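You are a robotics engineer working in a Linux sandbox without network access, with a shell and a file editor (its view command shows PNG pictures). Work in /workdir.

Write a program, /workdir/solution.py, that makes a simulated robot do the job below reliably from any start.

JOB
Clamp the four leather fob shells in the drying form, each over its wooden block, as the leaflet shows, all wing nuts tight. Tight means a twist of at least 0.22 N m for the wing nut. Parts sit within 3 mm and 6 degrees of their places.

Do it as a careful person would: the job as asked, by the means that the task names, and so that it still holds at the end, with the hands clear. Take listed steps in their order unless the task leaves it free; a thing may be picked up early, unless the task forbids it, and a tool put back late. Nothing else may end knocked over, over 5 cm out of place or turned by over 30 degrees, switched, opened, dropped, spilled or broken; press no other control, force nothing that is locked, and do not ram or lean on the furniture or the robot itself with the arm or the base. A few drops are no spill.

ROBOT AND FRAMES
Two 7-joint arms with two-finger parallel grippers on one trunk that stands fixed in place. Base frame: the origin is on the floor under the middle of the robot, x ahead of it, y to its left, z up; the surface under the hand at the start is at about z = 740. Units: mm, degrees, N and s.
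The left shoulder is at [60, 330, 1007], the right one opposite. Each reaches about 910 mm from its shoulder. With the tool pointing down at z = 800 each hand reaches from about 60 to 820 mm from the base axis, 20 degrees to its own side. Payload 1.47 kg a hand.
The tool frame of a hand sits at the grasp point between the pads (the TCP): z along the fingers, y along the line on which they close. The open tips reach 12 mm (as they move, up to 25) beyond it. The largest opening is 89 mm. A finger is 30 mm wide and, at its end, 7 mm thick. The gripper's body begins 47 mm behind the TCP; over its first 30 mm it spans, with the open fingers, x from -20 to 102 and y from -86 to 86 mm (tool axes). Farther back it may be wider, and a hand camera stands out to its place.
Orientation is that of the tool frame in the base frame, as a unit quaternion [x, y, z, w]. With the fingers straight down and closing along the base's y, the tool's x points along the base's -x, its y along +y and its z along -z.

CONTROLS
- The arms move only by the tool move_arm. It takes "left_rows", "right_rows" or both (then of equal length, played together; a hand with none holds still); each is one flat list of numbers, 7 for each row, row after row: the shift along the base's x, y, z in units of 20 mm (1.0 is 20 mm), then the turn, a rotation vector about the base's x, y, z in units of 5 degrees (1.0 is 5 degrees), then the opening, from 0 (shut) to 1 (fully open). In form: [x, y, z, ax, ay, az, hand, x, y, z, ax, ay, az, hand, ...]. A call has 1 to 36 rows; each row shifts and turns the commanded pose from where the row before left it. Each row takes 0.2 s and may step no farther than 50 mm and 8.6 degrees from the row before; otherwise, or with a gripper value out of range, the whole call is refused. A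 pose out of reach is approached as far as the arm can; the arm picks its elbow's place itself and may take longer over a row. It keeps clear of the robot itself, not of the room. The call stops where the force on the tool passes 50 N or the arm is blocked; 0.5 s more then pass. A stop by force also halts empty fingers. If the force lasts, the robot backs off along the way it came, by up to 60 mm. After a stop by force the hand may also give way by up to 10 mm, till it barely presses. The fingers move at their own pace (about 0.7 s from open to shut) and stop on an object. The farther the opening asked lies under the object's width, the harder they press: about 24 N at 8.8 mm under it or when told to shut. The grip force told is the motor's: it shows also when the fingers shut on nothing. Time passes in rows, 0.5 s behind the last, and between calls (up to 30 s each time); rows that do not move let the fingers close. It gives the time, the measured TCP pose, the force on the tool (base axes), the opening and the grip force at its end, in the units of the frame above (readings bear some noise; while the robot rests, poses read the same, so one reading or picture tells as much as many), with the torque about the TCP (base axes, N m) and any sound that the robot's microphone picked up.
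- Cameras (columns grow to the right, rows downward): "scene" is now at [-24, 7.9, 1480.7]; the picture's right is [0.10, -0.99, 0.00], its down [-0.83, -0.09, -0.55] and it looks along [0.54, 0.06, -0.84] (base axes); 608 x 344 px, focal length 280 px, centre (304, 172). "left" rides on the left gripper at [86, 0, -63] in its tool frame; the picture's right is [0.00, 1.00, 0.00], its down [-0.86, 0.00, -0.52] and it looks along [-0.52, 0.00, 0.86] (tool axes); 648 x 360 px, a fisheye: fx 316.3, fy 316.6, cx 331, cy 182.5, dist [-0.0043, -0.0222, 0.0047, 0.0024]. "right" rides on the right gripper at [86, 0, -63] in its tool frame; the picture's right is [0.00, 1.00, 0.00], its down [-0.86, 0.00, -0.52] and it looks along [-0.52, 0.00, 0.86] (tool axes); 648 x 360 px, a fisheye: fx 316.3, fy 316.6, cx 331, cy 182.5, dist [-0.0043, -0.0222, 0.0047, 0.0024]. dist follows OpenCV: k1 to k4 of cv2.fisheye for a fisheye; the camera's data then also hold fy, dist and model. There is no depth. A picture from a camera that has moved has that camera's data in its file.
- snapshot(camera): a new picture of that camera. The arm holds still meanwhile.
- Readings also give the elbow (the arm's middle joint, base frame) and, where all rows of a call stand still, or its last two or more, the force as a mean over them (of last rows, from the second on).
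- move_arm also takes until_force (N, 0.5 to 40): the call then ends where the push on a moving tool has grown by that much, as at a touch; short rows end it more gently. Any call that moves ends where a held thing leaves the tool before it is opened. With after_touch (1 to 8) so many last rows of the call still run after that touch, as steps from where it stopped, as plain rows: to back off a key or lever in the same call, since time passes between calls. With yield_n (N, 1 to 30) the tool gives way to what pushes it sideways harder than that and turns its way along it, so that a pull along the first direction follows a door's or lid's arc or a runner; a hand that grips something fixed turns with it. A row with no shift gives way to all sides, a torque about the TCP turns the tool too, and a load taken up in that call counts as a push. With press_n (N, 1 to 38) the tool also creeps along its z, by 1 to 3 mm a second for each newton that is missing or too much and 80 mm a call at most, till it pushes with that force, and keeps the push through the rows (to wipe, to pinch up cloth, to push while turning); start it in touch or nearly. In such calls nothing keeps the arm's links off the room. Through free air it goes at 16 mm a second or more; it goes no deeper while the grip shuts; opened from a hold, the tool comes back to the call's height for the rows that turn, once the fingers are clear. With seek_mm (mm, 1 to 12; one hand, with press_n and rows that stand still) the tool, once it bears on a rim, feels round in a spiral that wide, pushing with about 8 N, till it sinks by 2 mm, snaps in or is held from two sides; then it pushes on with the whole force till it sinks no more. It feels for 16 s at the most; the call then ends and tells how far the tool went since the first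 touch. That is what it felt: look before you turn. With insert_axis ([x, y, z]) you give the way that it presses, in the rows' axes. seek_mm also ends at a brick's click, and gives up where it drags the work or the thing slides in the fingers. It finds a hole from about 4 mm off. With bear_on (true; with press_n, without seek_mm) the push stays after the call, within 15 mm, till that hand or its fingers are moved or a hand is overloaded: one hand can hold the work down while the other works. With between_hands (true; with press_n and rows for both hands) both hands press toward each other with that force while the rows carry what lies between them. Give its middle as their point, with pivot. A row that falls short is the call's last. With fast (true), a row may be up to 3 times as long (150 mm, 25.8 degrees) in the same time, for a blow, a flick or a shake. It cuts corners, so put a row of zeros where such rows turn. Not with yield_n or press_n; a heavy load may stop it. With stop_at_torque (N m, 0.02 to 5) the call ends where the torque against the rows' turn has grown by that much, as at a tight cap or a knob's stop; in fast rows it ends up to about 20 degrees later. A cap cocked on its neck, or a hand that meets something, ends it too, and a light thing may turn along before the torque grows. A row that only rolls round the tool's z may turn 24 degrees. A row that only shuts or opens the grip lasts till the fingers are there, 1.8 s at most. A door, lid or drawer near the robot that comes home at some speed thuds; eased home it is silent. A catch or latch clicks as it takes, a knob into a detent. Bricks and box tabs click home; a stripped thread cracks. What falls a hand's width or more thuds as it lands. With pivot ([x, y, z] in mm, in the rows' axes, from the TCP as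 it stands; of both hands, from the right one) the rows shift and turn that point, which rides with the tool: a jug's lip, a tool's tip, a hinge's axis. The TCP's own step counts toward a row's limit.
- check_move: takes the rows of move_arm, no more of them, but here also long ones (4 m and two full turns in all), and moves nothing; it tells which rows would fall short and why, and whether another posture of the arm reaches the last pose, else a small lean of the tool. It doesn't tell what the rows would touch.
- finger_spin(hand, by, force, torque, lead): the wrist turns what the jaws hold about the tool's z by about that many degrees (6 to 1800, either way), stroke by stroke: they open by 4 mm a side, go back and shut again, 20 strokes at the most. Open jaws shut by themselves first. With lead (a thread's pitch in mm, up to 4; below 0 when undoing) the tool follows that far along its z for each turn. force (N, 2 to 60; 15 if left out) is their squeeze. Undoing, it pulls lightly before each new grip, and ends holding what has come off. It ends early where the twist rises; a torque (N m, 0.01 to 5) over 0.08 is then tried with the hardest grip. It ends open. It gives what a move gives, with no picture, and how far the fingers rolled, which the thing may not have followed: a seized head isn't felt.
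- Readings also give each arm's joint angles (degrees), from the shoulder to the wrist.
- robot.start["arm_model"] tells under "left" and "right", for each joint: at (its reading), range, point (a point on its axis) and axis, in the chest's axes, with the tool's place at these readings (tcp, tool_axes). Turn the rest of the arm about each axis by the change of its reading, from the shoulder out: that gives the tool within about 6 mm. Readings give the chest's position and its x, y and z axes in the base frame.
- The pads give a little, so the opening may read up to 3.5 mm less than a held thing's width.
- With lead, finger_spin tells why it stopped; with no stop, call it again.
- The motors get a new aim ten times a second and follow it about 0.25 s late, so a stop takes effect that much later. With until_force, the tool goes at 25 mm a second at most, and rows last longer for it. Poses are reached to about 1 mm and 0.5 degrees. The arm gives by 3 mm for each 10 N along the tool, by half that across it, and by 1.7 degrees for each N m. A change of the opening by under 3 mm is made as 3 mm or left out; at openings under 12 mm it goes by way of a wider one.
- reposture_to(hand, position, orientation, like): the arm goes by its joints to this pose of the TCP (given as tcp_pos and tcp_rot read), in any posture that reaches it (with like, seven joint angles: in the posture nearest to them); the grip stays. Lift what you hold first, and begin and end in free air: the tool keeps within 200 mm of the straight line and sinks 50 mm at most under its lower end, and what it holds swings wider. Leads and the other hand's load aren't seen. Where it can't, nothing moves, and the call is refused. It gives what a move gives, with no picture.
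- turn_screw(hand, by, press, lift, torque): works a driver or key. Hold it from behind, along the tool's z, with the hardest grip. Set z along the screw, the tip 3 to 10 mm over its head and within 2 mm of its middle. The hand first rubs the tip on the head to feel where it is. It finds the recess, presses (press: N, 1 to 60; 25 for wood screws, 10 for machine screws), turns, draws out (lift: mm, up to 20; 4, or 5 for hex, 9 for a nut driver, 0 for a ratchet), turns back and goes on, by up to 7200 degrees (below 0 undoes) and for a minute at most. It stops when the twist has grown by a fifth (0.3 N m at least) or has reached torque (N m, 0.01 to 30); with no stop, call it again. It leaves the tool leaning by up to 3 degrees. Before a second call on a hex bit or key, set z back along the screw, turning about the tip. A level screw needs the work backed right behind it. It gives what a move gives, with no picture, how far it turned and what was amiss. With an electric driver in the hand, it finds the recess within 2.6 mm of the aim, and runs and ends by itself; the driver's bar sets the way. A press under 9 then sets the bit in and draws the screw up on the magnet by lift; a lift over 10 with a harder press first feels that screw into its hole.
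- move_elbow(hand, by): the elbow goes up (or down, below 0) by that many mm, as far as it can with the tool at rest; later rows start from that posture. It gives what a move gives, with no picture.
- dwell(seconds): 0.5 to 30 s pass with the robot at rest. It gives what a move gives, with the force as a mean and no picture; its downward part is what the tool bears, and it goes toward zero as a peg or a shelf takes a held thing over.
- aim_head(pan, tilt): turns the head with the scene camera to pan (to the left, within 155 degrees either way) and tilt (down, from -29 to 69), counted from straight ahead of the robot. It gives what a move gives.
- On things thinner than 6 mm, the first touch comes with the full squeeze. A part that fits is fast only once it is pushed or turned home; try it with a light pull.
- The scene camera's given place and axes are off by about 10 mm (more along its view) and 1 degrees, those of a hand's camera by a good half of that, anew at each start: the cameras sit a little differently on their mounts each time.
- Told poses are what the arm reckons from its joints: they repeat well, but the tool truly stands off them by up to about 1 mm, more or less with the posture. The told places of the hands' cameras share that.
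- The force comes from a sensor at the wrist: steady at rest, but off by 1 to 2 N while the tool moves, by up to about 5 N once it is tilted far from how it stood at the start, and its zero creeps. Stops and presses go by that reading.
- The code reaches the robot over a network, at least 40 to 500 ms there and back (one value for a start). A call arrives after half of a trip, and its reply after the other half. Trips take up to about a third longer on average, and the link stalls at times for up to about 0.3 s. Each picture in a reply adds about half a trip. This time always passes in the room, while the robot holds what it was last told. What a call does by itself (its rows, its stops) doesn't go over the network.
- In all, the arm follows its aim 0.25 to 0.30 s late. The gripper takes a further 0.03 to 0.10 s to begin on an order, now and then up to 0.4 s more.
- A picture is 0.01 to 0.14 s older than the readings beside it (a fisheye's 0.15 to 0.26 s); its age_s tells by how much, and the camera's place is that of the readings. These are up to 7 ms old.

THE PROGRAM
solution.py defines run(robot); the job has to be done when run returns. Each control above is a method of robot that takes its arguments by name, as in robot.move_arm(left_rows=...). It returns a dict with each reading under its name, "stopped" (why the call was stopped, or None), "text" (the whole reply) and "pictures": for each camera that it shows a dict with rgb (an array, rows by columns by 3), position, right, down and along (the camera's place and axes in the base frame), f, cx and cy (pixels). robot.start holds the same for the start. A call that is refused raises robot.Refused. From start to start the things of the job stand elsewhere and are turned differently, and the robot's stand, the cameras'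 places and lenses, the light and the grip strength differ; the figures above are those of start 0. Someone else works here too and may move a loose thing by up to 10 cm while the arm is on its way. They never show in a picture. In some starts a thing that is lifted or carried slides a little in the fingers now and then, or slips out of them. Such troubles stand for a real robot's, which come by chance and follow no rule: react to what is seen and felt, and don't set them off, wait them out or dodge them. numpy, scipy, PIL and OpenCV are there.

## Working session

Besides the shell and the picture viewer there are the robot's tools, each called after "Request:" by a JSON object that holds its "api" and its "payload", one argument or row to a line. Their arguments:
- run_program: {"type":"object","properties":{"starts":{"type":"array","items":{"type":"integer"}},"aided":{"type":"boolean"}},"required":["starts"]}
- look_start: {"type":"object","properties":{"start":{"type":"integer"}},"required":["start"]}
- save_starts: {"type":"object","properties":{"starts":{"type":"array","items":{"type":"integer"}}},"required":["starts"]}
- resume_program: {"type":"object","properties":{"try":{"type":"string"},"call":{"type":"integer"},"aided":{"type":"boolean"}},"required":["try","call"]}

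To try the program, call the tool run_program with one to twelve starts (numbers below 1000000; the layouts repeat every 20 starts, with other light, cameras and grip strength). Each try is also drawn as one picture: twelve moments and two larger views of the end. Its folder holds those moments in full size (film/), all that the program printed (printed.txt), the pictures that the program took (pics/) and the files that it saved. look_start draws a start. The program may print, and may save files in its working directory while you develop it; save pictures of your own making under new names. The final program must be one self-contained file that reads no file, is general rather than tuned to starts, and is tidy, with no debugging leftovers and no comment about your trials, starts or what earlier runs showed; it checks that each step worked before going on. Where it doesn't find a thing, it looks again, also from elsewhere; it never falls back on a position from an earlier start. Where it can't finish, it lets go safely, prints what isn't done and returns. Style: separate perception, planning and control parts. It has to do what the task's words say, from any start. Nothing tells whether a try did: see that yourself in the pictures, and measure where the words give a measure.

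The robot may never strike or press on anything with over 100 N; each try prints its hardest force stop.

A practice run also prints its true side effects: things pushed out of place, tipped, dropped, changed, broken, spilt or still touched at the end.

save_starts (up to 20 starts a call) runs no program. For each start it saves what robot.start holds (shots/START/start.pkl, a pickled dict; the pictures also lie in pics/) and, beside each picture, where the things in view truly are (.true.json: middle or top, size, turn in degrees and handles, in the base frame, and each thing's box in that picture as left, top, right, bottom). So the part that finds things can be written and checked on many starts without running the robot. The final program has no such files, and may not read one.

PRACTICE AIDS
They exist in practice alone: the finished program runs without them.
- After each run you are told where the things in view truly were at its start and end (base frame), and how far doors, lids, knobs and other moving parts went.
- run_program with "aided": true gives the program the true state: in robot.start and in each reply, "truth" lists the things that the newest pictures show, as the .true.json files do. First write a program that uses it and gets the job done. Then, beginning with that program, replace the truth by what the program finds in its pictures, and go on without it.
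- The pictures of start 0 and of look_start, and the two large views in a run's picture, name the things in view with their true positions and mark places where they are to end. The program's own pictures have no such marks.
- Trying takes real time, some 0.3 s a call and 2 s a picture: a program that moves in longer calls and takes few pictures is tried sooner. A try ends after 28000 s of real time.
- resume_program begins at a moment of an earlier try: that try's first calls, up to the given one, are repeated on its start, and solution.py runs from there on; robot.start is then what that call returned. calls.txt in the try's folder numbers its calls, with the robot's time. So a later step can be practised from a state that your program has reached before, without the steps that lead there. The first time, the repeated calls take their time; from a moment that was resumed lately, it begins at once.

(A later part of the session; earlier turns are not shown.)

```bash
cd /workdir; cat src/f_job.py
```

```text
# ======================================================================================
# The job
# ======================================================================================

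FRAME_PLACE = STEPS["frame"][0]
SNUG, TIGHT = 0.1, 0.33  # N m
ATTEMPTS = 10


class Workplace:
    """Moves the arms about the table, and keeps what is known of it up to date."""

    def __init__(self, robot):
        self.robot, self.world, self.head = robot, World(), Optics()
        self.arms = {side: Arm(robot, side) for side in SIDES}
        self.arm = None  # The arm that is out over the table. The other one is parked.

    def use(self, side):
        if self.arm and self.arm.side != side:
            self.park()
        self.arm = self.arms[side]
        return self.arm

    def park(self):
        self.travel(parking(self.arm.side, Relief(self.world)), within=15)

    def travel(self, goal, within=3.0):
        arm = self.arm
        arm.follow(route(arm.side, arm.pose, goal, arm.carried, Relief(self.world)), within)

    def effort(self, side, tool):
        """The cost of getting a hand to this pose."""
        if side == self.arm.side:
            return abs(twist_of(side, tool) - twist_of(side, self.arm.pose)) / 90
        return np.inf if self.arm.hold else 4.0

    def look_at(self, target, distance, lean, facing=None, sides=tuple(SIDES)):
        """A view of the target from the hand that gets there most easily."""
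        relief, options = Relief(self.world), []
        for side in sides:
            wanted = facing_of(self.arms[side].pose) if facing is None else facing
            cost, tool = viewpoint(side, relief, target, distance, wanted, lean) or (np.inf, None)
            options.append((cost + self.effort(side, tool) if tool is not None else cost, side, tool))
        if not cheapest(options):
            raise Setback("no hand can look there")
        _, side, tool = cheapest(options)
        arm = self.use(side)
        arm.opening = arm.opening if arm.hold else FULL_GAP
        self.travel(tool, within=15)
        return arm.look()

    def set_up(self):
        world = self.world
        corners = table_corners(View(self.robot.start["pictures"]["scene"], self.head), world.grid, world.table)
        if corners is not None:
            world.fence_in(corners)
        for arm in self.arms.values():
            arm.reposture(parking(arm.side, Relief(world)))
        self.overlook()
        for side in ("right", "left"):
            self.use(side)
            retry(self.calibrate, 3)
            retry(self.locate_form, 3)
            for aside in (150, 300, 450):
                self.survey(carry(world.base, (-SIDES[side] * aside, -60, 0)), SMALL_PARTS, any_side=False)

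    def overlook(self):
        """Find the table, the frame, the base and the leaflet with the head's camera."""
        world = self.world
        for pan, tilt_down in ((0, 52), (15, 45), (-15, 45), (0, 62), (0, 38)):
            self.robot.aim_head(pan=pan, tilt=tilt_down)
            view = View(self.robot.snapshot(camera="scene")["pictures"]["scene"], self.head)
            middle = (500, 0, world.table)
            frame = find_large(FRAME, view, middle, 450)
            base = frame and find_large(BASE, view, middle, 450, [(FRAME, frame.pose)])
            leaflet = base and find_large(LEAFLET, view, base.pose[:3, 3] + (250, 0, -BASE_THICKNESS), 350,
                                          [(FRAME, frame.pose), (BASE, base.pose)], (-40, 41), (25, 25, 3, 0.1, 1, 6))
            if leaflet:
                world.loose = [frame]
                world.leaflet = level_pose(*leaflet.pose[:2, 3], world.table, azimuth(leaflet.pose[:3, 0]))
                world.base = BASE.twin_nearest(base.pose, level_pose(0, 0, 0, -90))
                world.walls[:] = 0
                world.fence_in(table_corners(view, world.grid, world.table))
                world.map_ground(view)
                return
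        raise Impasse("the drying form, its frame and the leaflet were not all found")

    def calibrate(self):
        """Learn how the hand's camera sits from four views of the frame, and the frame's height from a touch."""
        arm, world = self.arm, self.world
        arm.optics.correction = np.eye(4)
        frame = next(part for part in world.loose if part.shape is FRAME)
        views, seen = [], []
        for twist, lean, along in ((-100, 10, 0), (-30, -5, 70), (40, 25, -70), (110, 5, 0)):
            target = carry(frame.pose, (along, 0, FRAME_THICKNESS))
            views.append(self.look_at(target, 215, lean, bearing(arm.side, target) + twist, [arm.side]))
            found = find_large(FRAME, views[-1], (*frame.pose[:2, 3], world.table), 130, spread=(20, 20, 5, 1, 1, 6))
            if found is None:
                raise Setback("the frame was not seen")
            seen.append(found.pose)
            frame.pose = level_pose(*found.pose[:2, 3], world.table, azimuth(found.pose[:3, 0]))
        frame.pose = calibrate(views, seen, frame.pose, 3.0).pose
        world.table = self.touch(frame.pose) - FRAME_THICKNESS
        result = calibrate(views, [frame.pose] * 4, shifted(frame.pose, Z * (world.table - frame.pose[2, 3])), 0.02)
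        if result.quality < 0.6:
            raise Setback("the views of the frame do not agree")
        frame.pose = result.pose

    def touch(self, frame):
        """The height of the frame's top, felt with shut fingers at its nearer end."""
        arm = self.arm
        spot = min(carry(frame, [(x, 0, FRAME_THICKNESS) for x in (-101, 101)]),
                   key=lambda point: abs(norm((point - SHOULDER[arm.side])[:2]) - 450))
        tool = hand_pose(spot + Z * fingertip(0), bearing(arm.side, spot) + 60)
        arm.opening = 0
        self.travel(shifted(tool, 14 * Z))
        if not arm.feel(shifted(tool, -8 * Z), 4):
            raise Setback("the frame was not felt")
        arm.bear_down(4)
        height = arm.pose[2, 3] - fingertip(0)
        arm.rise(20)
        return height

    def held_covers(self):
        hold = self.arm.hold
        return [(hold.shape, self.arm.pose @ hold.grip)] if hold else []

    def track_form(self, view, span=0):
        """Bring the form's pose up to date from a view. Tells whether it was seen."""
        world = self.world
        framed = FRAME_PLACE in world.fitted
        shape, local = (FRAME, world.fitted[FRAME_PLACE]) if framed else (BASE, np.eye(4))
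        covers = self.held_covers() + [(s, T) for s, T in world.fitted_things() if not framed or s in (WASHER, NUT)]
        guess = shifted(world.base, Z * (world.table + BASE_THICKNESS - world.base[2, 3])) @ local
        seen = fit(shape, guess, [view], (3, 3, 0.3, 0.01, 0.01, 1.5), covers=covers)
        if seen.quality < 0.7 and span:
            foot = (*guess[:2, 3], shape.bottom(guess))
            found = find_large(shape, view, foot, span, self.held_covers(), spread=(20, 20, 0.3, 0.01, 0.01, 6))
            seen = found and fit(shape, shape.twin_nearest(found.pose, guess), [view], (3, 3, 0.3, 0.01, 0.01, 1.5),
                                 covers=self.held_covers())
        if seen and seen.quality >= 0.5:
            world.base = seen.pose @ inverse(local)
            return True
        return False

    def locate_form(self):
        """Look down on the whole form and at the leaflet behind it."""
        world = self.world
        for distance in (260, 340):
            view = self.look_at(world.base[:3, 3], distance, 15, sides=[self.arm.side])
            if self.track_form(view, span=140):
                world.leaflet = refit_leaflet(world.leaflet, view, self.held_covers() + [(BASE, world.base)])
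                if not self.arm.hold:
                    world.map_ground(view)
                return view
        raise Setback("the form was not seen")

    def survey(self, target, shapes, any_side=True, distance=320):
        """Look for loose parts round the target, on the table and on the form."""
        world = self.world
        try:
            view = self.look_at((*target[:2], world.table), distance, 18, facing=np.copysign(90, target[1] - world.base[1, 3]))
        except Setback:
            return
        large = [(shape, T) for shape, T in world.things() if shape in (BASE, FRAME, LEAFLET)]
        world.note(spot(shapes, view, (*target[:2], world.table + BOARD_HEIGHT / 2), 0.75 * distance, large, any_side))
        if any_side and norm(target[:2] - world.base[:2, 3]) < 200:
            middle = (*world.base[:2, 3], world.level_under(world.base[:3, 3]))
            world.note(spot(shapes, view, middle, 140, [(FITTINGS, world.base), (LEAFLET, world.leaflet)], on_table=False))
        world.map_ground(view)

    def find(self, shape, wanted, near):
        """Look over the table, from `near` outward, until that many loose parts of the shape are known."""
        world = self.world
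        targets = [carry(world.base, (x, y, 0)) for x in range(-500, 501, 200) for y in (-200, 0, 200)]
        for target in sorted(targets + [world.base[:3, 3]], key=lambda point: norm((point - near)[:2])):
            if sum(part.shape is shape and part.merit > 0.57 for part in world.loose) >= wanted:
                break
            self.survey(target, [shape])
        parts = [part for part in world.loose if part.shape is shape]
        if not parts:
            raise Impasse(f"no {shape.name} was found")
        return min(parts, key=lambda part: apart(part.pose, world.base) + 1000 * max(0.65 - part.merit, 0))


def retry(step, attempts):
    for left in reversed(range(attempts)):
        try:
            return step()
        except Setback:
            if not left:
                raise


class Job(Workplace):
    """The steps of the leaflet, each one checked."""

    def __init__(self, robot):
        super().__init__(robot)
        self.failed_grasps = []
        self.tight = set()

    def do(self):
        self.set_up()
        retry(self.draw_base_near, 3)
        for places in STEPS.values():
            for _ in range(3):
                for place in places:
                    self.install(place)
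                if retry(functools.partial(self.review, places), 3):
                    break
            else:
                raise Impasse(f"a {place.shape.name} does not stay in its place")
        for torque in (TIGHT, TIGHT):
            for place in STEPS["wing nuts"]:
                retry(functools.partial(self.screw, place, torque), 3)
                self.tight.add(place)

    def draw_base_near(self):
        """Where a stud is out of reach, take the base by two pins and slide it toward the robot."""
        world, distance = self.world, plan_pull(self.world)
        if distance < 10:
            return
        pins = [carry(SEATS[k][1], (x, 0, 0)) for k, x in ((0, -PIN_OFFSET["oval"]), (3, PIN_OFFSET["square"]))]
        span = norm(pins[0] - pins[1]) + 2 * PIN_RADIUS
        self.locate_form()
        tool = world.base @ hand_pose(np.mean(pins, axis=0) + Z * (3 + fingertip(span)), 90)
        arm = self.use(min(SIDES, key=lambda side: Relief(world).cost(side, tool) + self.effort(side, tool)))
        arm.opening = span + 9
        try:
            self.travel(shifted(tool, 14 * Z))
            arm.feel(tool, 5)
            arm.grip(span)
            arm.feel(shifted(arm.pose, -X * distance), 35)
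        finally:
            world.base = shifted(world.base, (arm.pose - tool)[:3, 3] * (1, 1, 0))
            self.let_go()
        self.locate_form()

    def install(self, place):
        """Get a part into the place, trying anew after each setback."""
        world, near = self.world, self.world.base[:3, 3]
        for _ in range(ATTEMPTS):
            try:
                if place not in world.fitted:
                    wanted = sum(p.shape is place.shape and p not in world.fitted for step in STEPS.values() for p in step)
                    self.fetch(self.find(place.shape, wanted, near), place)
                if place in world.fitted:
                    if place.shape is NUT:
                        self.screw(place, SNUG)
                    return
            except Setback as setback:
                print(f"Trying again, as {setback}.")
                near = self.arm.pose[:3, 3]
                self.recover(place)
        raise Impasse(f"a {place.shape.name} could not be fitted")

    def fetch(self, part, place):
        """Take the part and fit it, or set it down so that it can be taken better."""
        part = self.examine(part, place)
        if part is None or part.shape is not place.shape:
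            return
        home = self.home_of(part, place)
        if home is not None:
            self.world.forget(part)
            self.world.fitted[place] = home
            return
        grasp = self.choose_grasp(part, place)
        self.take(part, grasp)
        if grasp.detours:
            self.put_down(place)
        else:
            self.insert(place)

    def choose_grasp(self, part, place):
        def bias(side, tool):
            return self.effort(side, tool) + 25 * sum(rows_between(tool, T) <= 1 for T in self.failed_grasps)

        grasp = plan_grasp(part, place, Relief(self.world, without=part), bias)
        if grasp is None:
            self.world.forget(part)
            raise Setback(f"a {part.shape.name} is out of reach")
        return grasp

    def examine(self, part, place):
        """See the part from two close viewpoints. Gives what is truly there, or None."""
        world, grasp = self.world, self.choose_grasp(part, place)
        arm, relief = self.use(grasp.side), Relief(world)
        hover = viewpoint(arm.side, relief, part.centre, 140 + 0.8 * part.shape.radius, facing_of(grasp.tool))
        world.forget(part)
        if hover is None:
            return None
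        world.loose.append(part)
        arm.opening, views = FULL_GAP, []
        for tool in (side_step(arm.side, relief, hover[1]), hover[1]):
            self.travel(tool, within=15)
            views.append(arm.look())
        seen = identify(part, views)
        world.loose = [other for other in world.loose if not overlap(other, seen or part) and other is not part]
        if seen is None:
            self.survey(part.centre, [part.shape], distance=260)
            return None
        world.note([seen])
        for view in views:
            world.map_ground(view)
        return seen if seen in world.loose else None

    def take(self, part, grasp):
        arm, tool, hold = self.use(grasp.side), grasp.tool, grasp.hold
        height = fingertip(hold.width) - carry(hold.grip, part.shape.points)[:, 2].min()
        self.failed_grasps.append(tool)
        arm.opening = grasp.opening
        self.travel(tool @ pose((0, 0, -height - 6)))
        if arm.feel(tool, 5):
            if norm(difference(tool, arm.pose)[:3]) > 8:
                raise Setback("something is under the fingers")
            arm.rise(0.5 + max(fingertip(hold.width) - fingertip(arm.gap), 0))
        shortfall = carry(inverse(arm.pose), tool[:3, 3]) * (1, 0, 1)
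        arm.grip(hold.width)
        self.failed_grasps.pop()
        self.world.forget(part)
        arm.hold = Hold(part.shape, shifted(hold.grip, shortfall), arm.gap)
        arm.rise(25)

    def check_hold(self):
        """See how the part now sits between the fingers."""
        arm = self.arm
        view = arm.look()
        seen = fit_held(arm.hold.shape, arm.hold.grip, view)
        if seen.quality < 0.4:
            raise Setback(f"the {seen.shape.name} does not sit well in the fingers")
        arm.hold.grip = seen.pose
        return view

    def put_down(self, place):
        """Set the held part on free mat."""
        arm, world = self.arm, self.world
        shape = arm.hold.shape
        goal = plan_put_down(arm.side, arm.pose, arm.hold, place, Relief(world))
        if goal is None:
            raise Impasse(f"there is no room to put the {shape.name} down")
        self.travel(shifted(goal, 14 * Z))
        arm.feel(shifted(goal, -3 * Z), 3)
        landing = settled(shape, arm.pose @ arm.hold.grip, world.table)
        self.let_go()
        world.note([Sighting(shape, landing, 1.0, 1.0, 1.0)])

    def let_go(self):
        arm = self.arm
        arm.open(min(max(arm.gap + 11, arm.opening), FULL_GAP))
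        arm.rise(45)

    def insert(self, place):
        arm, world = self.arm, self.world
        for _ in range(3):
            local, home = self.line_up(place)
            if self.lower(place, home):
                break
            arm.rise(place.entry + 10)
        else:
            raise Setback(f"the {place.shape.name} does not go into its place")
        self.let_go()
        world.fitted[place] = local
        view = arm.look()
        self.track_form(view)
        self.confirm(place, view)

    def line_up(self, place):
        """Bring the held part just over its place. Gives that place in the base's frame and in the robot's."""
        arm, world = self.arm, self.world
        stand_off = Z * (place.entry + 20) - X * 90 * (place.shape is FRAME)
        for _ in range(5):
            placing = plan_placing(arm.side, arm.hold, place, Relief(world), self.effort)
            if placing is None:
                raise Setback(f"the {place.shape.name} cannot be fitted as it is held")
            local = placing[1]
            self.travel(arm.hold.tool_for(shifted(world.base @ local, stand_off)))
            view = self.check_hold()
            if not self.track_form(view):
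                self.locate_form()
                continue
            home = world.base @ local
            if place.on_stud:
                home = shifted(home, find_stud(home, world.base[2, 3], view, self.held_covers()))
            miss = difference(shifted(home, stand_off), arm.pose @ arm.hold.grip)
            if norm(miss[:3]) < 6 and norm(miss[3:]) < 6:
                self.travel(arm.hold.tool_for(shifted(home, Z * (place.entry + 5))), within=0.7)
                return local, home
        raise Setback(f"the {place.shape.name} could not be lined up")

    def lower(self, place, home):
        """Let the held part down along its guide, feeling for the way in. Tells whether it went in."""
        arm = self.arm

        def height():
            return (arm.pose @ arm.hold.grip)[2, 3] - home[2, 3]

        arm.feel(arm.hold.tool_for(shifted(home, -2 * Z)), 2.5)
        if height() > place.entry - 2:
            arm.bear_down(6, seek_mm=3)
        elif height() > 1.5:
            arm.bear_down(6)
        self.check_hold()
        return height() < min(place.entry / 2, 6) + 0.3 and apart(arm.pose @ arm.hold.grip, home) < 5

    def home_of(self, seen, place):
        """The pose in the base's frame that the part has if it sits in the place, or None."""
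        local = inverse(self.world.base) @ seen.pose
        lowest = WASHER_TOP if place.shape is NUT else place.pose[2, 3]
        home = place.shape.twin_nearest(place.pose, local)
        turned = 0 if place.on_stud else angle_between(local[:3, 0], home[:3, 0])
        fits = apart(local, home) < 2.5 and lowest - 2.5 < local[2, 3] < home[2, 3] + 2.5 and max(turned, tilt(local)) < 5.5
        return None if not fits else local if place.shape is NUT else home

    def confirm(self, place, view):
        """Check a fitted part in a view. One that is amiss counts as loose again."""
        world = self.world
        seen = fit(place.shape, world.base @ world.fitted.pop(place), [view], (1.5, 1.5, 1, 1.5, 1.5, 5))
        home = self.home_of(seen, place) if seen.merit > 0.45 else None
        if home is None:
            seen.quality = seen.detail = 1.0
            world.note([seen])
        else:
            world.fitted[place] = home
        return home is not None

    def review(self, places):
        """Look over the finished step. Tells whether all its parts are in place."""
        view = self.locate_form()
        return all([self.confirm(place, view) for place in places])

    def recover(self, place):
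        """Empty the hand, and see where the part has got to."""
        arm = self.arm
        with contextlib.suppress(Setback):
            if arm.hold:
                arm.rise(25)
                self.put_down(place)
                return
        where = arm.pose[:3, 3]
        with contextlib.suppress(Setback):
            self.let_go()
        self.survey(where, [place.shape], distance=260)

    def screw(self, place, torque):
        """Turn a wing nut by half turns until it resists with that torque."""
        world = self.world
        plan = plan_strokes(place, Relief(world), self.effort)
        if plan is None:
            raise Impasse("a stud is out of reach")
        _, side, last = plan
        arm = self.use(side)
        arm.opening = WING_SPAN + 14
        self.travel(shifted(self.nut_grasp(place, last), 14 * Z))
        if arm.feel(self.nut_grasp(place, last), 5):
            raise Setback("something is under the fingers")
        try:
            for stroke in range(20):
                if stroke % 3 == 0:
                    self.sight_nut(place)
                tool = self.nut_grasp(place, last)
                arm.roll(twist_of(side, tool) - twist_of(side, arm.pose))
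                arm.follow([tool])
                arm.grip(WING_SPAN)
                nut, start = world.fitted[place], facing_of(arm.pose)
                angle = (start - last - 10) % 360 + 10
                gentle = nut[2, 3] - WASHER_TOP < THREAD_PITCH or torque > SNUG
                stopped = arm.roll(-angle, 5 if gentle else 22.5, THREAD_PITCH * angle / 360, stop_at_torque=torque)
                turned = (start - facing_of(arm.pose) + 10) % 360 - 10
                world.fitted[place] = nut @ level_pose(0, 0, -THREAD_PITCH * turned / 360, -turned)
                arm.open(WING_SPAN + 14)
                if stopped:
                    self.sight_nut(place)
                    if world.fitted[place][2, 3] < WASHER_TOP + 2:
                        return
            raise Setback("a wing nut does not come tight")
        finally:
            self.let_go()

    def nut_grasp(self, place, last):
        """The hand on the wings' tips, with up to half a turn to go till it faces `last`."""
        nut = self.world.base @ self.world.fitted[place]
        facing = last + 15 + (azimuth(nut[:3, 1]) - last - 15) % 180
        return turning_pose(np.r_[nut[:2, 3], self.world.base[2, 3]], facing)

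    def sight_nut(self, place):
        """See where the nut is between the open fingers."""
        world, view = self.world, self.arm.look()
        self.track_form(view)
        seen = fit(NUT, world.base @ world.fitted[place], [view], (1.5, 1.5, 2, 0.3, 0.3, 10), (10, 6, 4, 2, 2))
        local = inverse(world.base) @ seen.pose
        if seen.quality < 0.5 or apart(local, place.pose) > 4:
            del world.fitted[place]
            raise Setback("a wing nut is not on its stud")
        world.fitted[place] = level_pose(*local[:3, 3], azimuth(local[:3, 0]))

    def withdraw(self):
        """Take the hands clear, and say what is not done."""
        try:
            if self.arm and self.arm.hold:
                self.put_down(next(p for step in STEPS.values() for p in step if p.shape is self.arm.hold.shape))
            if self.arm:
                self.park()
        except (Setback, Impasse) as trouble:
            print(f"The hands may not be clear, as {trouble}.")
        for name, places in STEPS.items():
            missing = sum(place not in self.world.fitted for place in places)
            if missing:
                print(f"Not done: {missing} of {len(places)} {name} not fitted.")
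        if len(self.tight) < len(STUDS):
            print(f"Not done: {len(STUDS) - len(self.tight)} of {len(STUDS)} wing nuts not tightened.")


def run(robot):
    job = Job(robot)
    try:
        job.do()
        print("The shells are clamped and all wing nuts are tight.")
    except (Setback, Impasse) as trouble:
        print(f"Stopping, as {trouble}.")
    finally:
        job.withdraw()
```

```bash
cd /workdir; ls runs; grep -n "^\[39[0-9] \|^\[4[0-9][0-9] \|^\[5[0-9][0-9] " runs/012_start0/log.txt | cut -c1-260 | head -150
```

```text
002_start0
003_start0
004_start4
005_start0
006_start0
007_start0
008_start0
009_start21
009_start22
009_start23
009_start24
009_start25
009_start26
009_start27
009_start28
009_start29
009_start30
009_start31
009_start32
010_start2
011_start0
011_start22
011_start25
012_start0
012_start22
012_start25
012_start27
714:[390 728]    . move_arm r 1  [ 574.4 -156.2  808.1] tw 89.2 ln 0.2 gap 38.0 F [-0.6, -0.2, 0.5] T [0.03, -0.1, -0.01] q7 -51.3 
715:[391 731]    . move_arm r 8 {'stop_at_torque': 0.1} [ 574.6 -157.   807.4] tw -89.9 ln 0.2 gap 38.0 F [-0.8, -3.4, 0.4] T [-0.01, 0.0, 0.01] q7 115.1 
716:[392 732]    . move_arm r 1  [ 574.6 -156.1  807.6] tw -89.5 ln 0.2 gap 52.0 F [-0.5, -0.3, 0.4] T [0.05, -0.09, 0.0] q7 114.8 
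717:[393 735]    . move_arm r 8  [ 574.9 -156.5  807.5] tw 90.7 ln 0.2 gap 52.0 F [-0.3, -0.3, 0.8] T [0.05, -0.05, 0.0] q7 -52.9 
718:[394 736]    . move_arm r 2  [ 573.6 -155.8  808.5] tw 90.2 ln 0.2 gap 52.0 F [-0.6, -0.3, 0.4] T [0.05, -0.1, 0.0] q7 -52.5 
719:[395 738]    . move_arm r 1  [ 574.  -155.6  808.6] tw 90.2 ln 0.3 gap 38.0 F [1.9, 0.1, 1.9] T [0.02, -0.06, 0.01] q7 -52.5 
720:[396 746]    . move_arm r 36 {'stop_at_torque': 0.1} [ 574.3 -157.5  807.6] tw -85.4 ln 0.5 gap 38.0 F [1.7, -3.2, 1.0] T [0.02, -0.16, 0.02] q7 110.9 
721:[397 747]    . move_arm r 1 {'stop_at_torque': 0.1} [ 574.3 -157.6  807.5] tw -89.9 ln 0.6 gap 38.0 F [1.9, -2.8, 0.9] T [-0.01, -0.19, 0.03] q7 114.7 
722:[398 748]    . move_arm r 1  [ 573.1 -155.6  807.6] tw -90.1 ln 0.6 gap 52.0 F [-0.6, -0.2, 0.3] T [0.02, -0.1, 0.0] q7 114.9 
723:[399 751]    . move_arm r 9  [ 573.  -155.6  808.1] tw 90.2 ln 0.7 gap 52.0 F [-0.7, -0.2, 0.7] T [0.03, -0.1, 0.0] q7 -52.3 
724:[400 752]    . move_arm r 2  [ 574.7 -156.1  807.4] tw 90.0 ln 0.2 gap 52.0 F [-0.7, -0.3, 0.4] T [0.03, -0.11, 0.0] q7 -52.0 
725:[401 754]    . move_arm r 1  [ 574.4 -156.1  807.6] tw 90.0 ln 0.2 gap 38.0 F [-1.9, -0.7, 0.8] T [0.02, -0.05, -0.03] q7 -52.0 
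726:[402 765]    . move_arm r 36 {'stop_at_torque': 0.1} [ 574.5 -156.6  807. ] tw -89.9 ln 0.2 gap 38.0 F [0.3, 0.4, -1.8] T [0.03, -0.11, 0.03] q7 114.9 
727:[403 767]    . move_arm r 1  [ 574.2 -156.9  807.9] tw -89.9 ln 0.2 gap 52.0 F [-0.6, -0.2, 0.4] T [0.02, -0.09, 0.01] q7 114.9 
728:[404 767]    . snapshot right
729:[404 767] form True [-0.4 -0.2  0.1 -0. ] [539.1 -42.9 755.5] yaw -95.8 tilt 0.0 q0.92 v0.26
730:[404 767] nut [108.5  45.   16.4] yaw -65.2 tilt 0.0 q0.95 [-1.1  0.3 35.8]  TRUE brass washer [575.0, -157.0, 771.0] yaw 93.0 tilt 0
731:[405 770]    . move_arm r 9  [ 574.7 -156.   808.4] tw 90.5 ln 0.3 gap 52.0 F [-0.4, 0.1, 0.5] T [-0.01, -0.06, 0.0] q7 -52.7 
732:[406 772]    . move_arm r 2  [ 573.4 -156.7  808.2] tw 90.3 ln 0.2 gap 52.0 F [-0.5, -0.2, 0.5] T [0.04, -0.08, 0.0] q7 -52.5 
733:[407 773]    . move_arm r 1  [ 574.  -156.9  807.4] tw 90.4 ln 0.3 gap 38.0 F [2.3, 0.1, 0.4] T [0.05, -0.07, 0.02] q7 -52.4 
734:[408 786]    . move_arm r 36 {'stop_at_torque': 0.1} [ 573.8 -156.4  806.8] tw -85.2 ln 0.4 gap 38.0 F [2.6, 0.9, 0.6] T [0.03, -0.05, 0.07] q7 111.0 
735:[409 787]    . move_arm r 1 {'stop_at_torque': 0.1} [ 573.8 -156.4  806.8] tw -90.0 ln 0.4 gap 38.0 F [2.8, 0.8, 0.6] T [0.03, -0.09, 0.07] q7 115.9 
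736:[410 788]    . move_arm r 1  [ 572.9 -156.6  807.6] tw -90.0 ln 0.4 gap 52.0 F [-0.4, -0.3, 0.7] T [0.04, -0.08, -0.01] q7 116.0 
737:[411 791]    . move_arm r 8  [ 572.9 -156.8  807.7] tw 90.0 ln 0.6 gap 52.0 F [-0.6, -0.2, 0.8] T [0.04, -0.09, 0.01] q7 -51.5 
738:[412 792]    . move_arm r 2  [ 574.2 -155.5  808. ] tw 90.0 ln 0.2 gap 52.0 F [-0.6, -0.1, 0.9] T [0.02, -0.1, 0.01] q7 -52.2 
739:[413 794]    . move_arm r 1  [ 573.7 -155.6  807.9] tw 90.0 ln 0.4 gap 38.0 F [-0.9, -0.3, 0.9] T [0.03, -0.1, 0.01] q7 -52.2 
740:[414 808]    . move_arm r 36 {'stop_at_torque': 0.1} [ 574.7 -157.5  807.3] tw -79.7 ln 0.3 gap 38.0 F [0.9, -0.3, 0.9] T [0.0, -0.03, -0.05] q7 105.4 stopped in row 36 (right hand): the torque grew by the amount asked; the commanded pose is now the measur
741:[415 809]    . move_arm r 1  [ 574.6 -157.5  807.2] tw -79.6 ln 0.3 gap 52.0 F [-0.4, -0.2, 0.9] T [0.02, -0.07, 0.0] q7 105.4 
742:[416 809]    . snapshot right
743:[416 809] form True [-0.6 -2.8  1.6  0.2] [538.5 -45.8 757.1] yaw -95.5 tilt 0.0 q0.64 v0.22
744:[416 809] nut [106.4  44.3  13.9] yaw -54.6 tilt 0.0 q0.95 [-1.5  0.3 36.1]  TRUE brass washer [575.0, -157.0, 769.0] yaw 91.0 tilt 3
745:[417 810]    . move_arm r 1  [ 574.7 -157.5  807.3] tw -79.6 ln 0.3 gap 63.2 F [-0.4, -0.1, 0.8] T [0.02, -0.07, 0.0] q7 105.4 
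746:[418 812]    . move_arm r 5  [ 574.8 -157.5  852.5] tw -79.6 ln 0.3 gap 63.2 F [-0.5, -0.3, 0.9] T [0.05, -0.09, 0.0] q7 102.4 
747:[418 812] == install wing nut [-108.  -45.] real 3211
748:[418 812] == examine wing nut [-108.  -45.] real 3211
749:[418 812] grasp right [ 461.9 -361.   772.9] tw 9 ln 8 w 38.0/54 cost 3.1 det 0
750:[419 816]    . move_arm r 14  [ 463.  -433.9  821.1] tw 19.4 ln 0.3 gap 88.9 F [-0.4, -0.1, 0.9] T [0.02, -0.07, -0.01] q7 14.9 
751:[420 816]    . snapshot right
752:[421 818]    . move_arm r 3  [ 456.2 -358.9  822.5] tw 9.2 ln 0.4 gap 88.9 F [-0.6, -0.1, 1.0] T [0.01, -0.1, 0.0] q7 24.2 
753:[422 818]    . snapshot right
754:[422 818] identify wing nut c[ 461.6 -358.1  751.8] yaw 94.8 tilt 7.8 q0.94 d0.98 v1.00 -> None  TRUE wing nut [398.0, -360.0, 757.0] yaw 82.0 tilt 0
755:[422 818] == survey [ 461.6 -358.1  751.8]
756:[423 822]    . move_arm r 14  [ 462.9 -355.2  906.8] tw -86.2 ln 18.2 gap 88.9 F [-0.5, -0.3, 1.0] T [0.11, -0.08, 0.02] q7 117.0 
757:[424 822]    . snapshot right
758:[424 822] spot wing nut [ 461. -358.  752.] t10 m0.92; wing nut [ 395. -357.  750.] t14 m0.85; wing nut [ 414. -461.  747.] t91 m0.84
759:[424 822] == examine wing nut [-108.  -45.] real 3222
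760:[424 822] grasp right [ 461.6 -361.2  773. ] tw 9 ln 10 w 38.0/54 cost 3.5 det 0
761:[425 826]    . move_arm r 14  [ 462.6 -433.9  821.9] tw 19.1 ln 0.2 gap 88.9 F [-0.7, -0.4, 1.0] T [0.04, -0.09, 0.01] q7 15.7 
762:[426 826]    . snapshot right
763:[427 828]    . move_arm r 3  [ 456.  -358.   822.5] tw 8.6 ln 0.2 gap 88.9 F [-0.6, -0.4, 0.8] T [0.05, -0.1, 0.0] q7 24.4 
764:[427 828] miss [-0.3 -1.3 -0.6 -0.  -0.2  0.2]
765:[428 828]    . snapshot right
766:[428 828] bias [-0.21, -0.89, -0.1, -0.01, -0.0, -0.08]
767:[428 828] identify wing nut c[ 461.3 -357.6  752. ] yaw 94.7 tilt 9.8 q0.94 d0.96 v1.00 -> None  TRUE wing nut [398.0, -360.0, 757.0] yaw 82.0 tilt 0
768:[428 828] == survey [ 461.3 -357.6  752. ]
769:[429 832]    . move_arm r 14  [ 461.1 -354.7  906.7] tw -86.2 ln 18.4 gap 88.9 F [-0.4, -0.2, 0.9] T [0.08, -0.07, 0.01] q7 116.6 
770:[430 832]    . snapshot right
771:[430 832] spot wing nut [ 461. -358.  752.] t11 m0.91; wing nut [ 397. -358.  755.] t3 m0.88; wing nut [ 414. -461.  747.] t93 m0.85
772:[430 832] == examine wing nut [-108.  -45.] real 3234
773:[430 832] grasp right [ 461.7 -361.8  773.2] tw 9 ln 11 w 38.0/54 cost 3.6 det 0
774:[431 838]    . move_arm r 15  [ 462.1 -433.4  822.3] tw 18.7 ln 0.4 gap 88.9 F [-0.2, 0.1, 0.8] T [-0.02, -0.04, 0.0] q7 16.0 
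775:[432 838]    . snapshot right
776:[433 839]    . move_arm r 3  [ 456.2 -359.2  822.5] tw 8.7 ln 0.2 gap 88.9 F [-0.7, -0.5, 1.0] T [0.06, -0.11, -0.01] q7 25.2 
777:[434 839]    . snapshot right
778:[434 839] bias [0.22, 0.04, -0.14, 0.15, 0.04, 0.17]
779:[434 839] identify wing nut c[ 461.2 -357.9  752.3] yaw 94.3 tilt 10.7 q0.92 d0.96 v1.00 -> None  TRUE wing nut [398.0, -360.0, 757.0] yaw 82.0 tilt 0
780:[434 839] == survey [ 461.2 -357.9  752.3]
781:[435 846]    . move_arm r 14  [ 461.6 -355.1  907.8] tw -86.8 ln 17.8 gap 88.9 F [-0.6, -0.4, 0.9] T [0.1, -0.1, 0.03] q7 117.4 
782:[436 846]    . snapshot right
783:[436 846] spot wing nut [ 461. -358.  752.] t10 m0.93; wing nut [ 397. -359.  755.] t2 m0.89; wing nut [ 414. -462.  746.] t92 m0.83
784:[436 846] == examine wing nut [-108.  -45.] real 3250
785:[436 846] grasp right [ 461.3 -362.1  772.9] tw 9 ln 10 w 38.0/54 cost 4.1 det 0
786:[437 850]    . move_arm r 14  [ 463.  -432.9  821. ] tw 19.1 ln 0.3 gap 88.9 F [-0.5, -0.2, 1.1] T [0.03, -0.08, 0.0] q7 16.2 
787:[437 850] miss [-0.4 -0.8  1.2 -0.1  0.2 -0.2]
788:[438 850]    . snapshot right
789:[438 850] bias [0.17, 0.43, -0.17, -0.02, 0.06, -0.21]
790:[439 852]    . move_arm r 3  [ 456.2 -359.8  822.7] tw 9.0 ln 0.2 gap 88.9 F [-0.5, -0.4, 0.9] T [0.06, -0.1, 0.0] q7 25.3 
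791:[440 852]    . snapshot right
792:[440 852] identify wing nut c[ 461.3 -358.3  752. ] yaw 94.8 tilt 10.4 q0.94 d0.97 v1.00 -> None  TRUE wing nut [398.0, -360.0, 757.0] yaw 82.0 tilt 0
793:[440 852] == survey [ 461.3 -358.3  752. ]
794:[441 856]    . move_arm r 14  [ 461.3 -356.1  907.3] tw -86.3 ln 17.5 gap 88.9 F [-0.7, -0.1, 1.0] T [0.06, -0.11, 0.03] q7 116.9 
795:[442 856]    . snapshot right
796:[442 856] spot wing nut [ 462. -358.  752.] t11 m0.95; wing nut [ 396. -357.  751.] t13 m0.83; wing nut [ 414. -461.  747.] t92 m0.83
797:[442 856] == examine wing nut [-108.  -45.] real 3262
798:[442 856] grasp right [ 461.8 -361.5  772.5] tw 9 ln 11 w 38.0/54 cost 4.3 det 0
799:[443 862]    . move_arm r 15  [ 461.7 -432.5  821.9] tw 18.6 ln 0.1 gap 88.9 F [-0.6, -0.2, 1.1] T [0.03, -0.1, -0.01] q7 17.2 
800:[444 862]    . snapshot right
801:[444 862] bias [-0.32, -0.2, -0.14, 0.01, -0.01, -0.25]
802:[445 863]    . move_arm r 3  [ 456.4 -358.   821.8] tw 8.5 ln 0.2 gap 88.9 F [-0.4, -0.5, 1.0] T [0.07, -0.07, -0.01] q7 25.8 
803:[446 863]    . snapshot right
804:[446 863] identify wing nut c[ 461.6 -357.6  751.6] yaw 94.2 tilt 10.7 q0.97 d0.97 v1.00 -> None  TRUE wing nut [398.0, -360.0, 757.0] yaw 82.0 tilt 0
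805:[446 863] == survey [ 461.6 -357.6  751.6]
806:[447 867]    . move_arm r 14  [ 462.8 -354.6  908. ] tw -86.6 ln 18.0 gap 88.9 F [-0.5, -0.4, 0.8] T [0.1, -0.08, 0.03] q7 117.7 
807:[448 867]    . snapshot right
808:[448 867] spot wing nut [ 461. -359.  753.] t12 m0.91; wing nut [ 414. -462.  747.] t93 m0.83; wing nut [ 397. -359.  755.] t2 m0.78
809:[448 867] == examine wing nut [-108.  -45.] real 3275
810:[448 867] grasp right [ 461.9 -362.9  773.8] tw 9 ln 12 w 38.0/54 cost 3.5 det 0
811:[449 872]    . move_arm r 14  [ 462.4 -434.4  823.3] tw 19.0 ln 0.3 gap 88.9 F [-0.3, -0.4, 0.9] T [0.05, -0.05, -0.01] q7 17.0 
812:[450 872]    . snapshot right
813:[450 872] bias [0.41, 0.15, -0.13, -0.05, -0.16, -0.11]
814:[451 874]    . move_arm r 3  [ 456.2 -358.5  823.5] tw 9.0 ln 0.3 gap 88.9 F [-0.3, -0.5, 0.9] T [0.07, -0.05, 0.0] q7 25.7 
815:[452 874]    . snapshot right
816:[452 874] identify wing nut c[ 461.4 -358.5  753. ] yaw 94.6 tilt 12.1 q0.92 d0.97 v1.00 -> None  TRUE wing nut [398.0, -360.0, 757.0] yaw 82.0 tilt 0
817:[452 874] == survey [ 461.4 -358.5  753. ]
818:[453 878]    . move_arm r 14  [ 462.4 -356.2  907.5] tw -86.2 ln 17.7 gap 88.9 F [-0.3, -0.3, 0.9] T [0.09, -0.05, 0.01] q7 117.1 
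819:[454 878]    . snapshot right
820:[454 878] spot wing nut [ 461. -358.  752.] t12 m0.92; wing nut [ 414. -461.  748.] t115 m0.87; wing nut [ 397. -359.  756.] t4 m0.86
821:[454 878] == examine wing nut [-108.  -45.] real 3287
822:[454 878] grasp right [ 461.9 -362.3  773. ] tw 9 ln 12 w 38.0/54 cost 4.0 det 0
823:[455 883]    . move_arm r 14  [ 463.  -434.7  822.6] tw 19.4 ln 0.3 gap 88.9 F [-0.3, -0.2, 1.0] T [0.02, -0.05, 0.0] q7 16.9 
824:[455 883] miss [-0.5  1.  -0.1 -0.1  0.3 -0. ]
825:[456 883]    . snapshot right
826:[457 885]    . move_arm r 3  [ 455.9 -359.1  822.9] tw 9.0 ln 0.3 gap 88.9 F [-0.5, -0.7, 0.5] T [0.09, -0.1, -0.01] q7 26.6 
827:[458 885]    . snapshot right
828:[458 885] identify wing nut c[ 461.5 -357.9  752.2] yaw 94.8 tilt 12.0 q0.93 d0.97 v1.00 -> None  TRUE wing nut [398.0, -360.0, 757.0] yaw 82.0 tilt 0
829:[458 885] == survey [ 461.5 -357.9  752.2]
830:[459 891]    . move_arm r 14  [ 462.8 -355.2  907.4] tw -86.2 ln 18.1 gap 88.9 F [-0.6, -0.1, 1.0] T [0.06, -0.09, 0.03] q7 117.6 
831:[460 891]    . snapshot right
832:[460 891] spot wing nut [ 461. -358.  753.] t11 m0.89; wing nut [ 397. -359.  756.] t3 m0.85; wing nut [ 414. -461.  748.] t117 m0.83
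833:[460 891] == examine wing nut [-108.  -45.] real 3304
834:[460 891] grasp right [ 461.7 -362.4  774. ] tw 9 ln 11 w 38.0/54 cost 3.2 det 0
835:[461 896]    . move_arm r 14  [ 462.4 -434.1  822.7] tw 19.3 ln 0.2 gap 88.9 F [-0.4, -0.2, 1.0] T [0.03, -0.07, 0.0] q7 17.5 
836:[462 896]    . snapshot right
837:[463 898]    . move_arm r 3  [ 456.5 -359.3  823.4] tw 8.6 ln 0.2 gap 88.9 F [-0.4, -0.5, 1.0] T [0.07, -0.06, 0.0] q7 27.3 
838:[464 898]    . snapshot right
839:[464 898] identify wing nut c[ 461.2 -358.2  753.2] yaw 94.6 tilt 11.4 q0.90 d0.98 v1.00 -> None  TRUE wing nut [398.0, -360.0, 757.0] yaw 82.0 tilt 0
840:[464 898] == survey [ 461.2 -358.2  753.2]
841:[465 904]    . move_arm r 14  [ 461.6 -355.5  907.8] tw -86.4 ln 17.8 gap 88.9 F [-0.4, -0.2, 0.8] T [0.07, -0.07, 0.01] q7 117.9 
842:[466 904]    . snapshot right
843:[466 904] spot wing nut [ 461. -358.  753.] t11 m0.93; wing nut [ 397. -359.  756.] t3 m0.84; wing nut [ 414. -461.  747.] t92 m0.82
844:[466 904] == examine wing nut [-108.  -45.] real 3320
845:[466 904] grasp right [ 461.3 -361.8  773.9] tw 9 ln 11 w 38.0/54 cost 3.2 det 0
846:[467 909]    . move_arm r 14  [ 461.5 -433.4  823.8] tw 18.9 ln 0.2 gap 88.9 F [-0.3, -0.3, 0.9] T [0.04, -0.06, 0.0] q7 17.9 
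847:[468 909]    . snapshot right
848:[469 911]    . move_arm r 3  [ 456.5 -359.   822.8] tw 8.9 ln 0.4 gap 88.9 F [-0.4, -0.3, 0.8] T [0.04, -0.07, 0.0] q7 27.6 
849:[470 911]    . snapshot right
850:[470 911] identify wing nut c[ 461.1 -357.8  753.1] yaw 94.4 tilt 10.8 q0.94 d0.97 v1.00 -> None  TRUE wing nut [398.0, -360.0, 757.0] yaw 82.0 tilt 0
851:[470 911] == survey [ 461.1 -357.8  753.1]
852:[471 917]    . move_arm r 14  [ 462.  -355.1  906.7] tw -86.4 ln 18.2 gap 88.9 F [-0.4, -0.4, 0.8] T [0.11, -0.06, 0.02] q7 118.0 
853:[472 917]    . snapshot right
854:[472 917] bias [-0.32, -0.07, -0.23, -0.2, 0.06, 0.07]
855:[472 917] spot wing nut [ 461. -358.  751.] t11 m0.95; wing nut [ 414. -461.  747.] t92 m0.86; wing nut [ 397. -359.  755.] t4 m0.85
856:[472 917] == examine wing nut [-108.  -45.] real 3337
857:[472 917] grasp right [ 461.6 -361.8  772.1] tw 9 ln 11 w 38.0/54 cost 4.5 det 0
858:[473 922]    . move_arm r 14  [ 461.8 -433.3  821.3] tw 18.8 ln 0.3 gap 88.9 F [-0.4, -0.4, 1.1] T [0.05, -0.05, -0.01] q7 18.6 
859:[474 922]    . snapshot right
860:[474 922] bias [-0.24, 0.39, 0.1, 0.02, -0.08, -0.18]
861:[475 924]    . move_arm r 3  [ 457.  -358.7  821.3] tw 9.2 ln 0.3 gap 88.9 F [-0.5, -0.3, 1.1] T [0.04, -0.09, 0.0] q7 27.8 
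862:[476 924]    . snapshot right
863:[476 924] identify wing nut c[ 461.3 -357.8  751.2] yaw 94.6 tilt 10.9 q0.95 d0.98 v1.00 -> None  TRUE wing nut [398.0, -360.0, 757.0] yaw 82.0 tilt 0
```

```bash
cd /workdir; ls runs/012* | head -60; ls runs/012_start0/film; ls start0 start0/pics
```

```text
runs/012_start0:
calls.txt
film
film.png
log.txt
look10.pk
look103.pk
look106.pk
look109.pk
look111.pk
look113.pk
look115.pk
look12.pk
look121.pk
look125.pk
look128.pk
look130.pk
look132.pk
look138.pk
look142.pk
look145.pk
look147.pk
look149.pk
look156.pk
look159.pk
look162.pk
look164.pk
look166.pk
look172.pk
look176.pk
look179.pk
look18.pk
look181.pk
look183.pk
look185.pk
look188.pk
look190.pk
look192.pk
look198.pk
look20.pk
look202.pk
look205.pk
look207.pk
look209.pk
look211.pk
look217.pk
look22.pk
look222.pk
look225.pk
look227.pk
look229.pk
look231.pk
look233.pk
look235.pk
look24.pk
look241.pk
look245.pk
look248.pk
look250.pk
look252.pk
00_0s.png
01_32s.png
02_72s.png
03_99s.png
04_152s.png
05_220s.png
06_316s.png
07_442s.png
08_610s.png
09_714s.png
10_838s.png
11_932s.png
start0:
pics

start0/pics:
000_left.json
000_left.png
000_right.json
000_right.png
000_scene.json
000_scene.png
```

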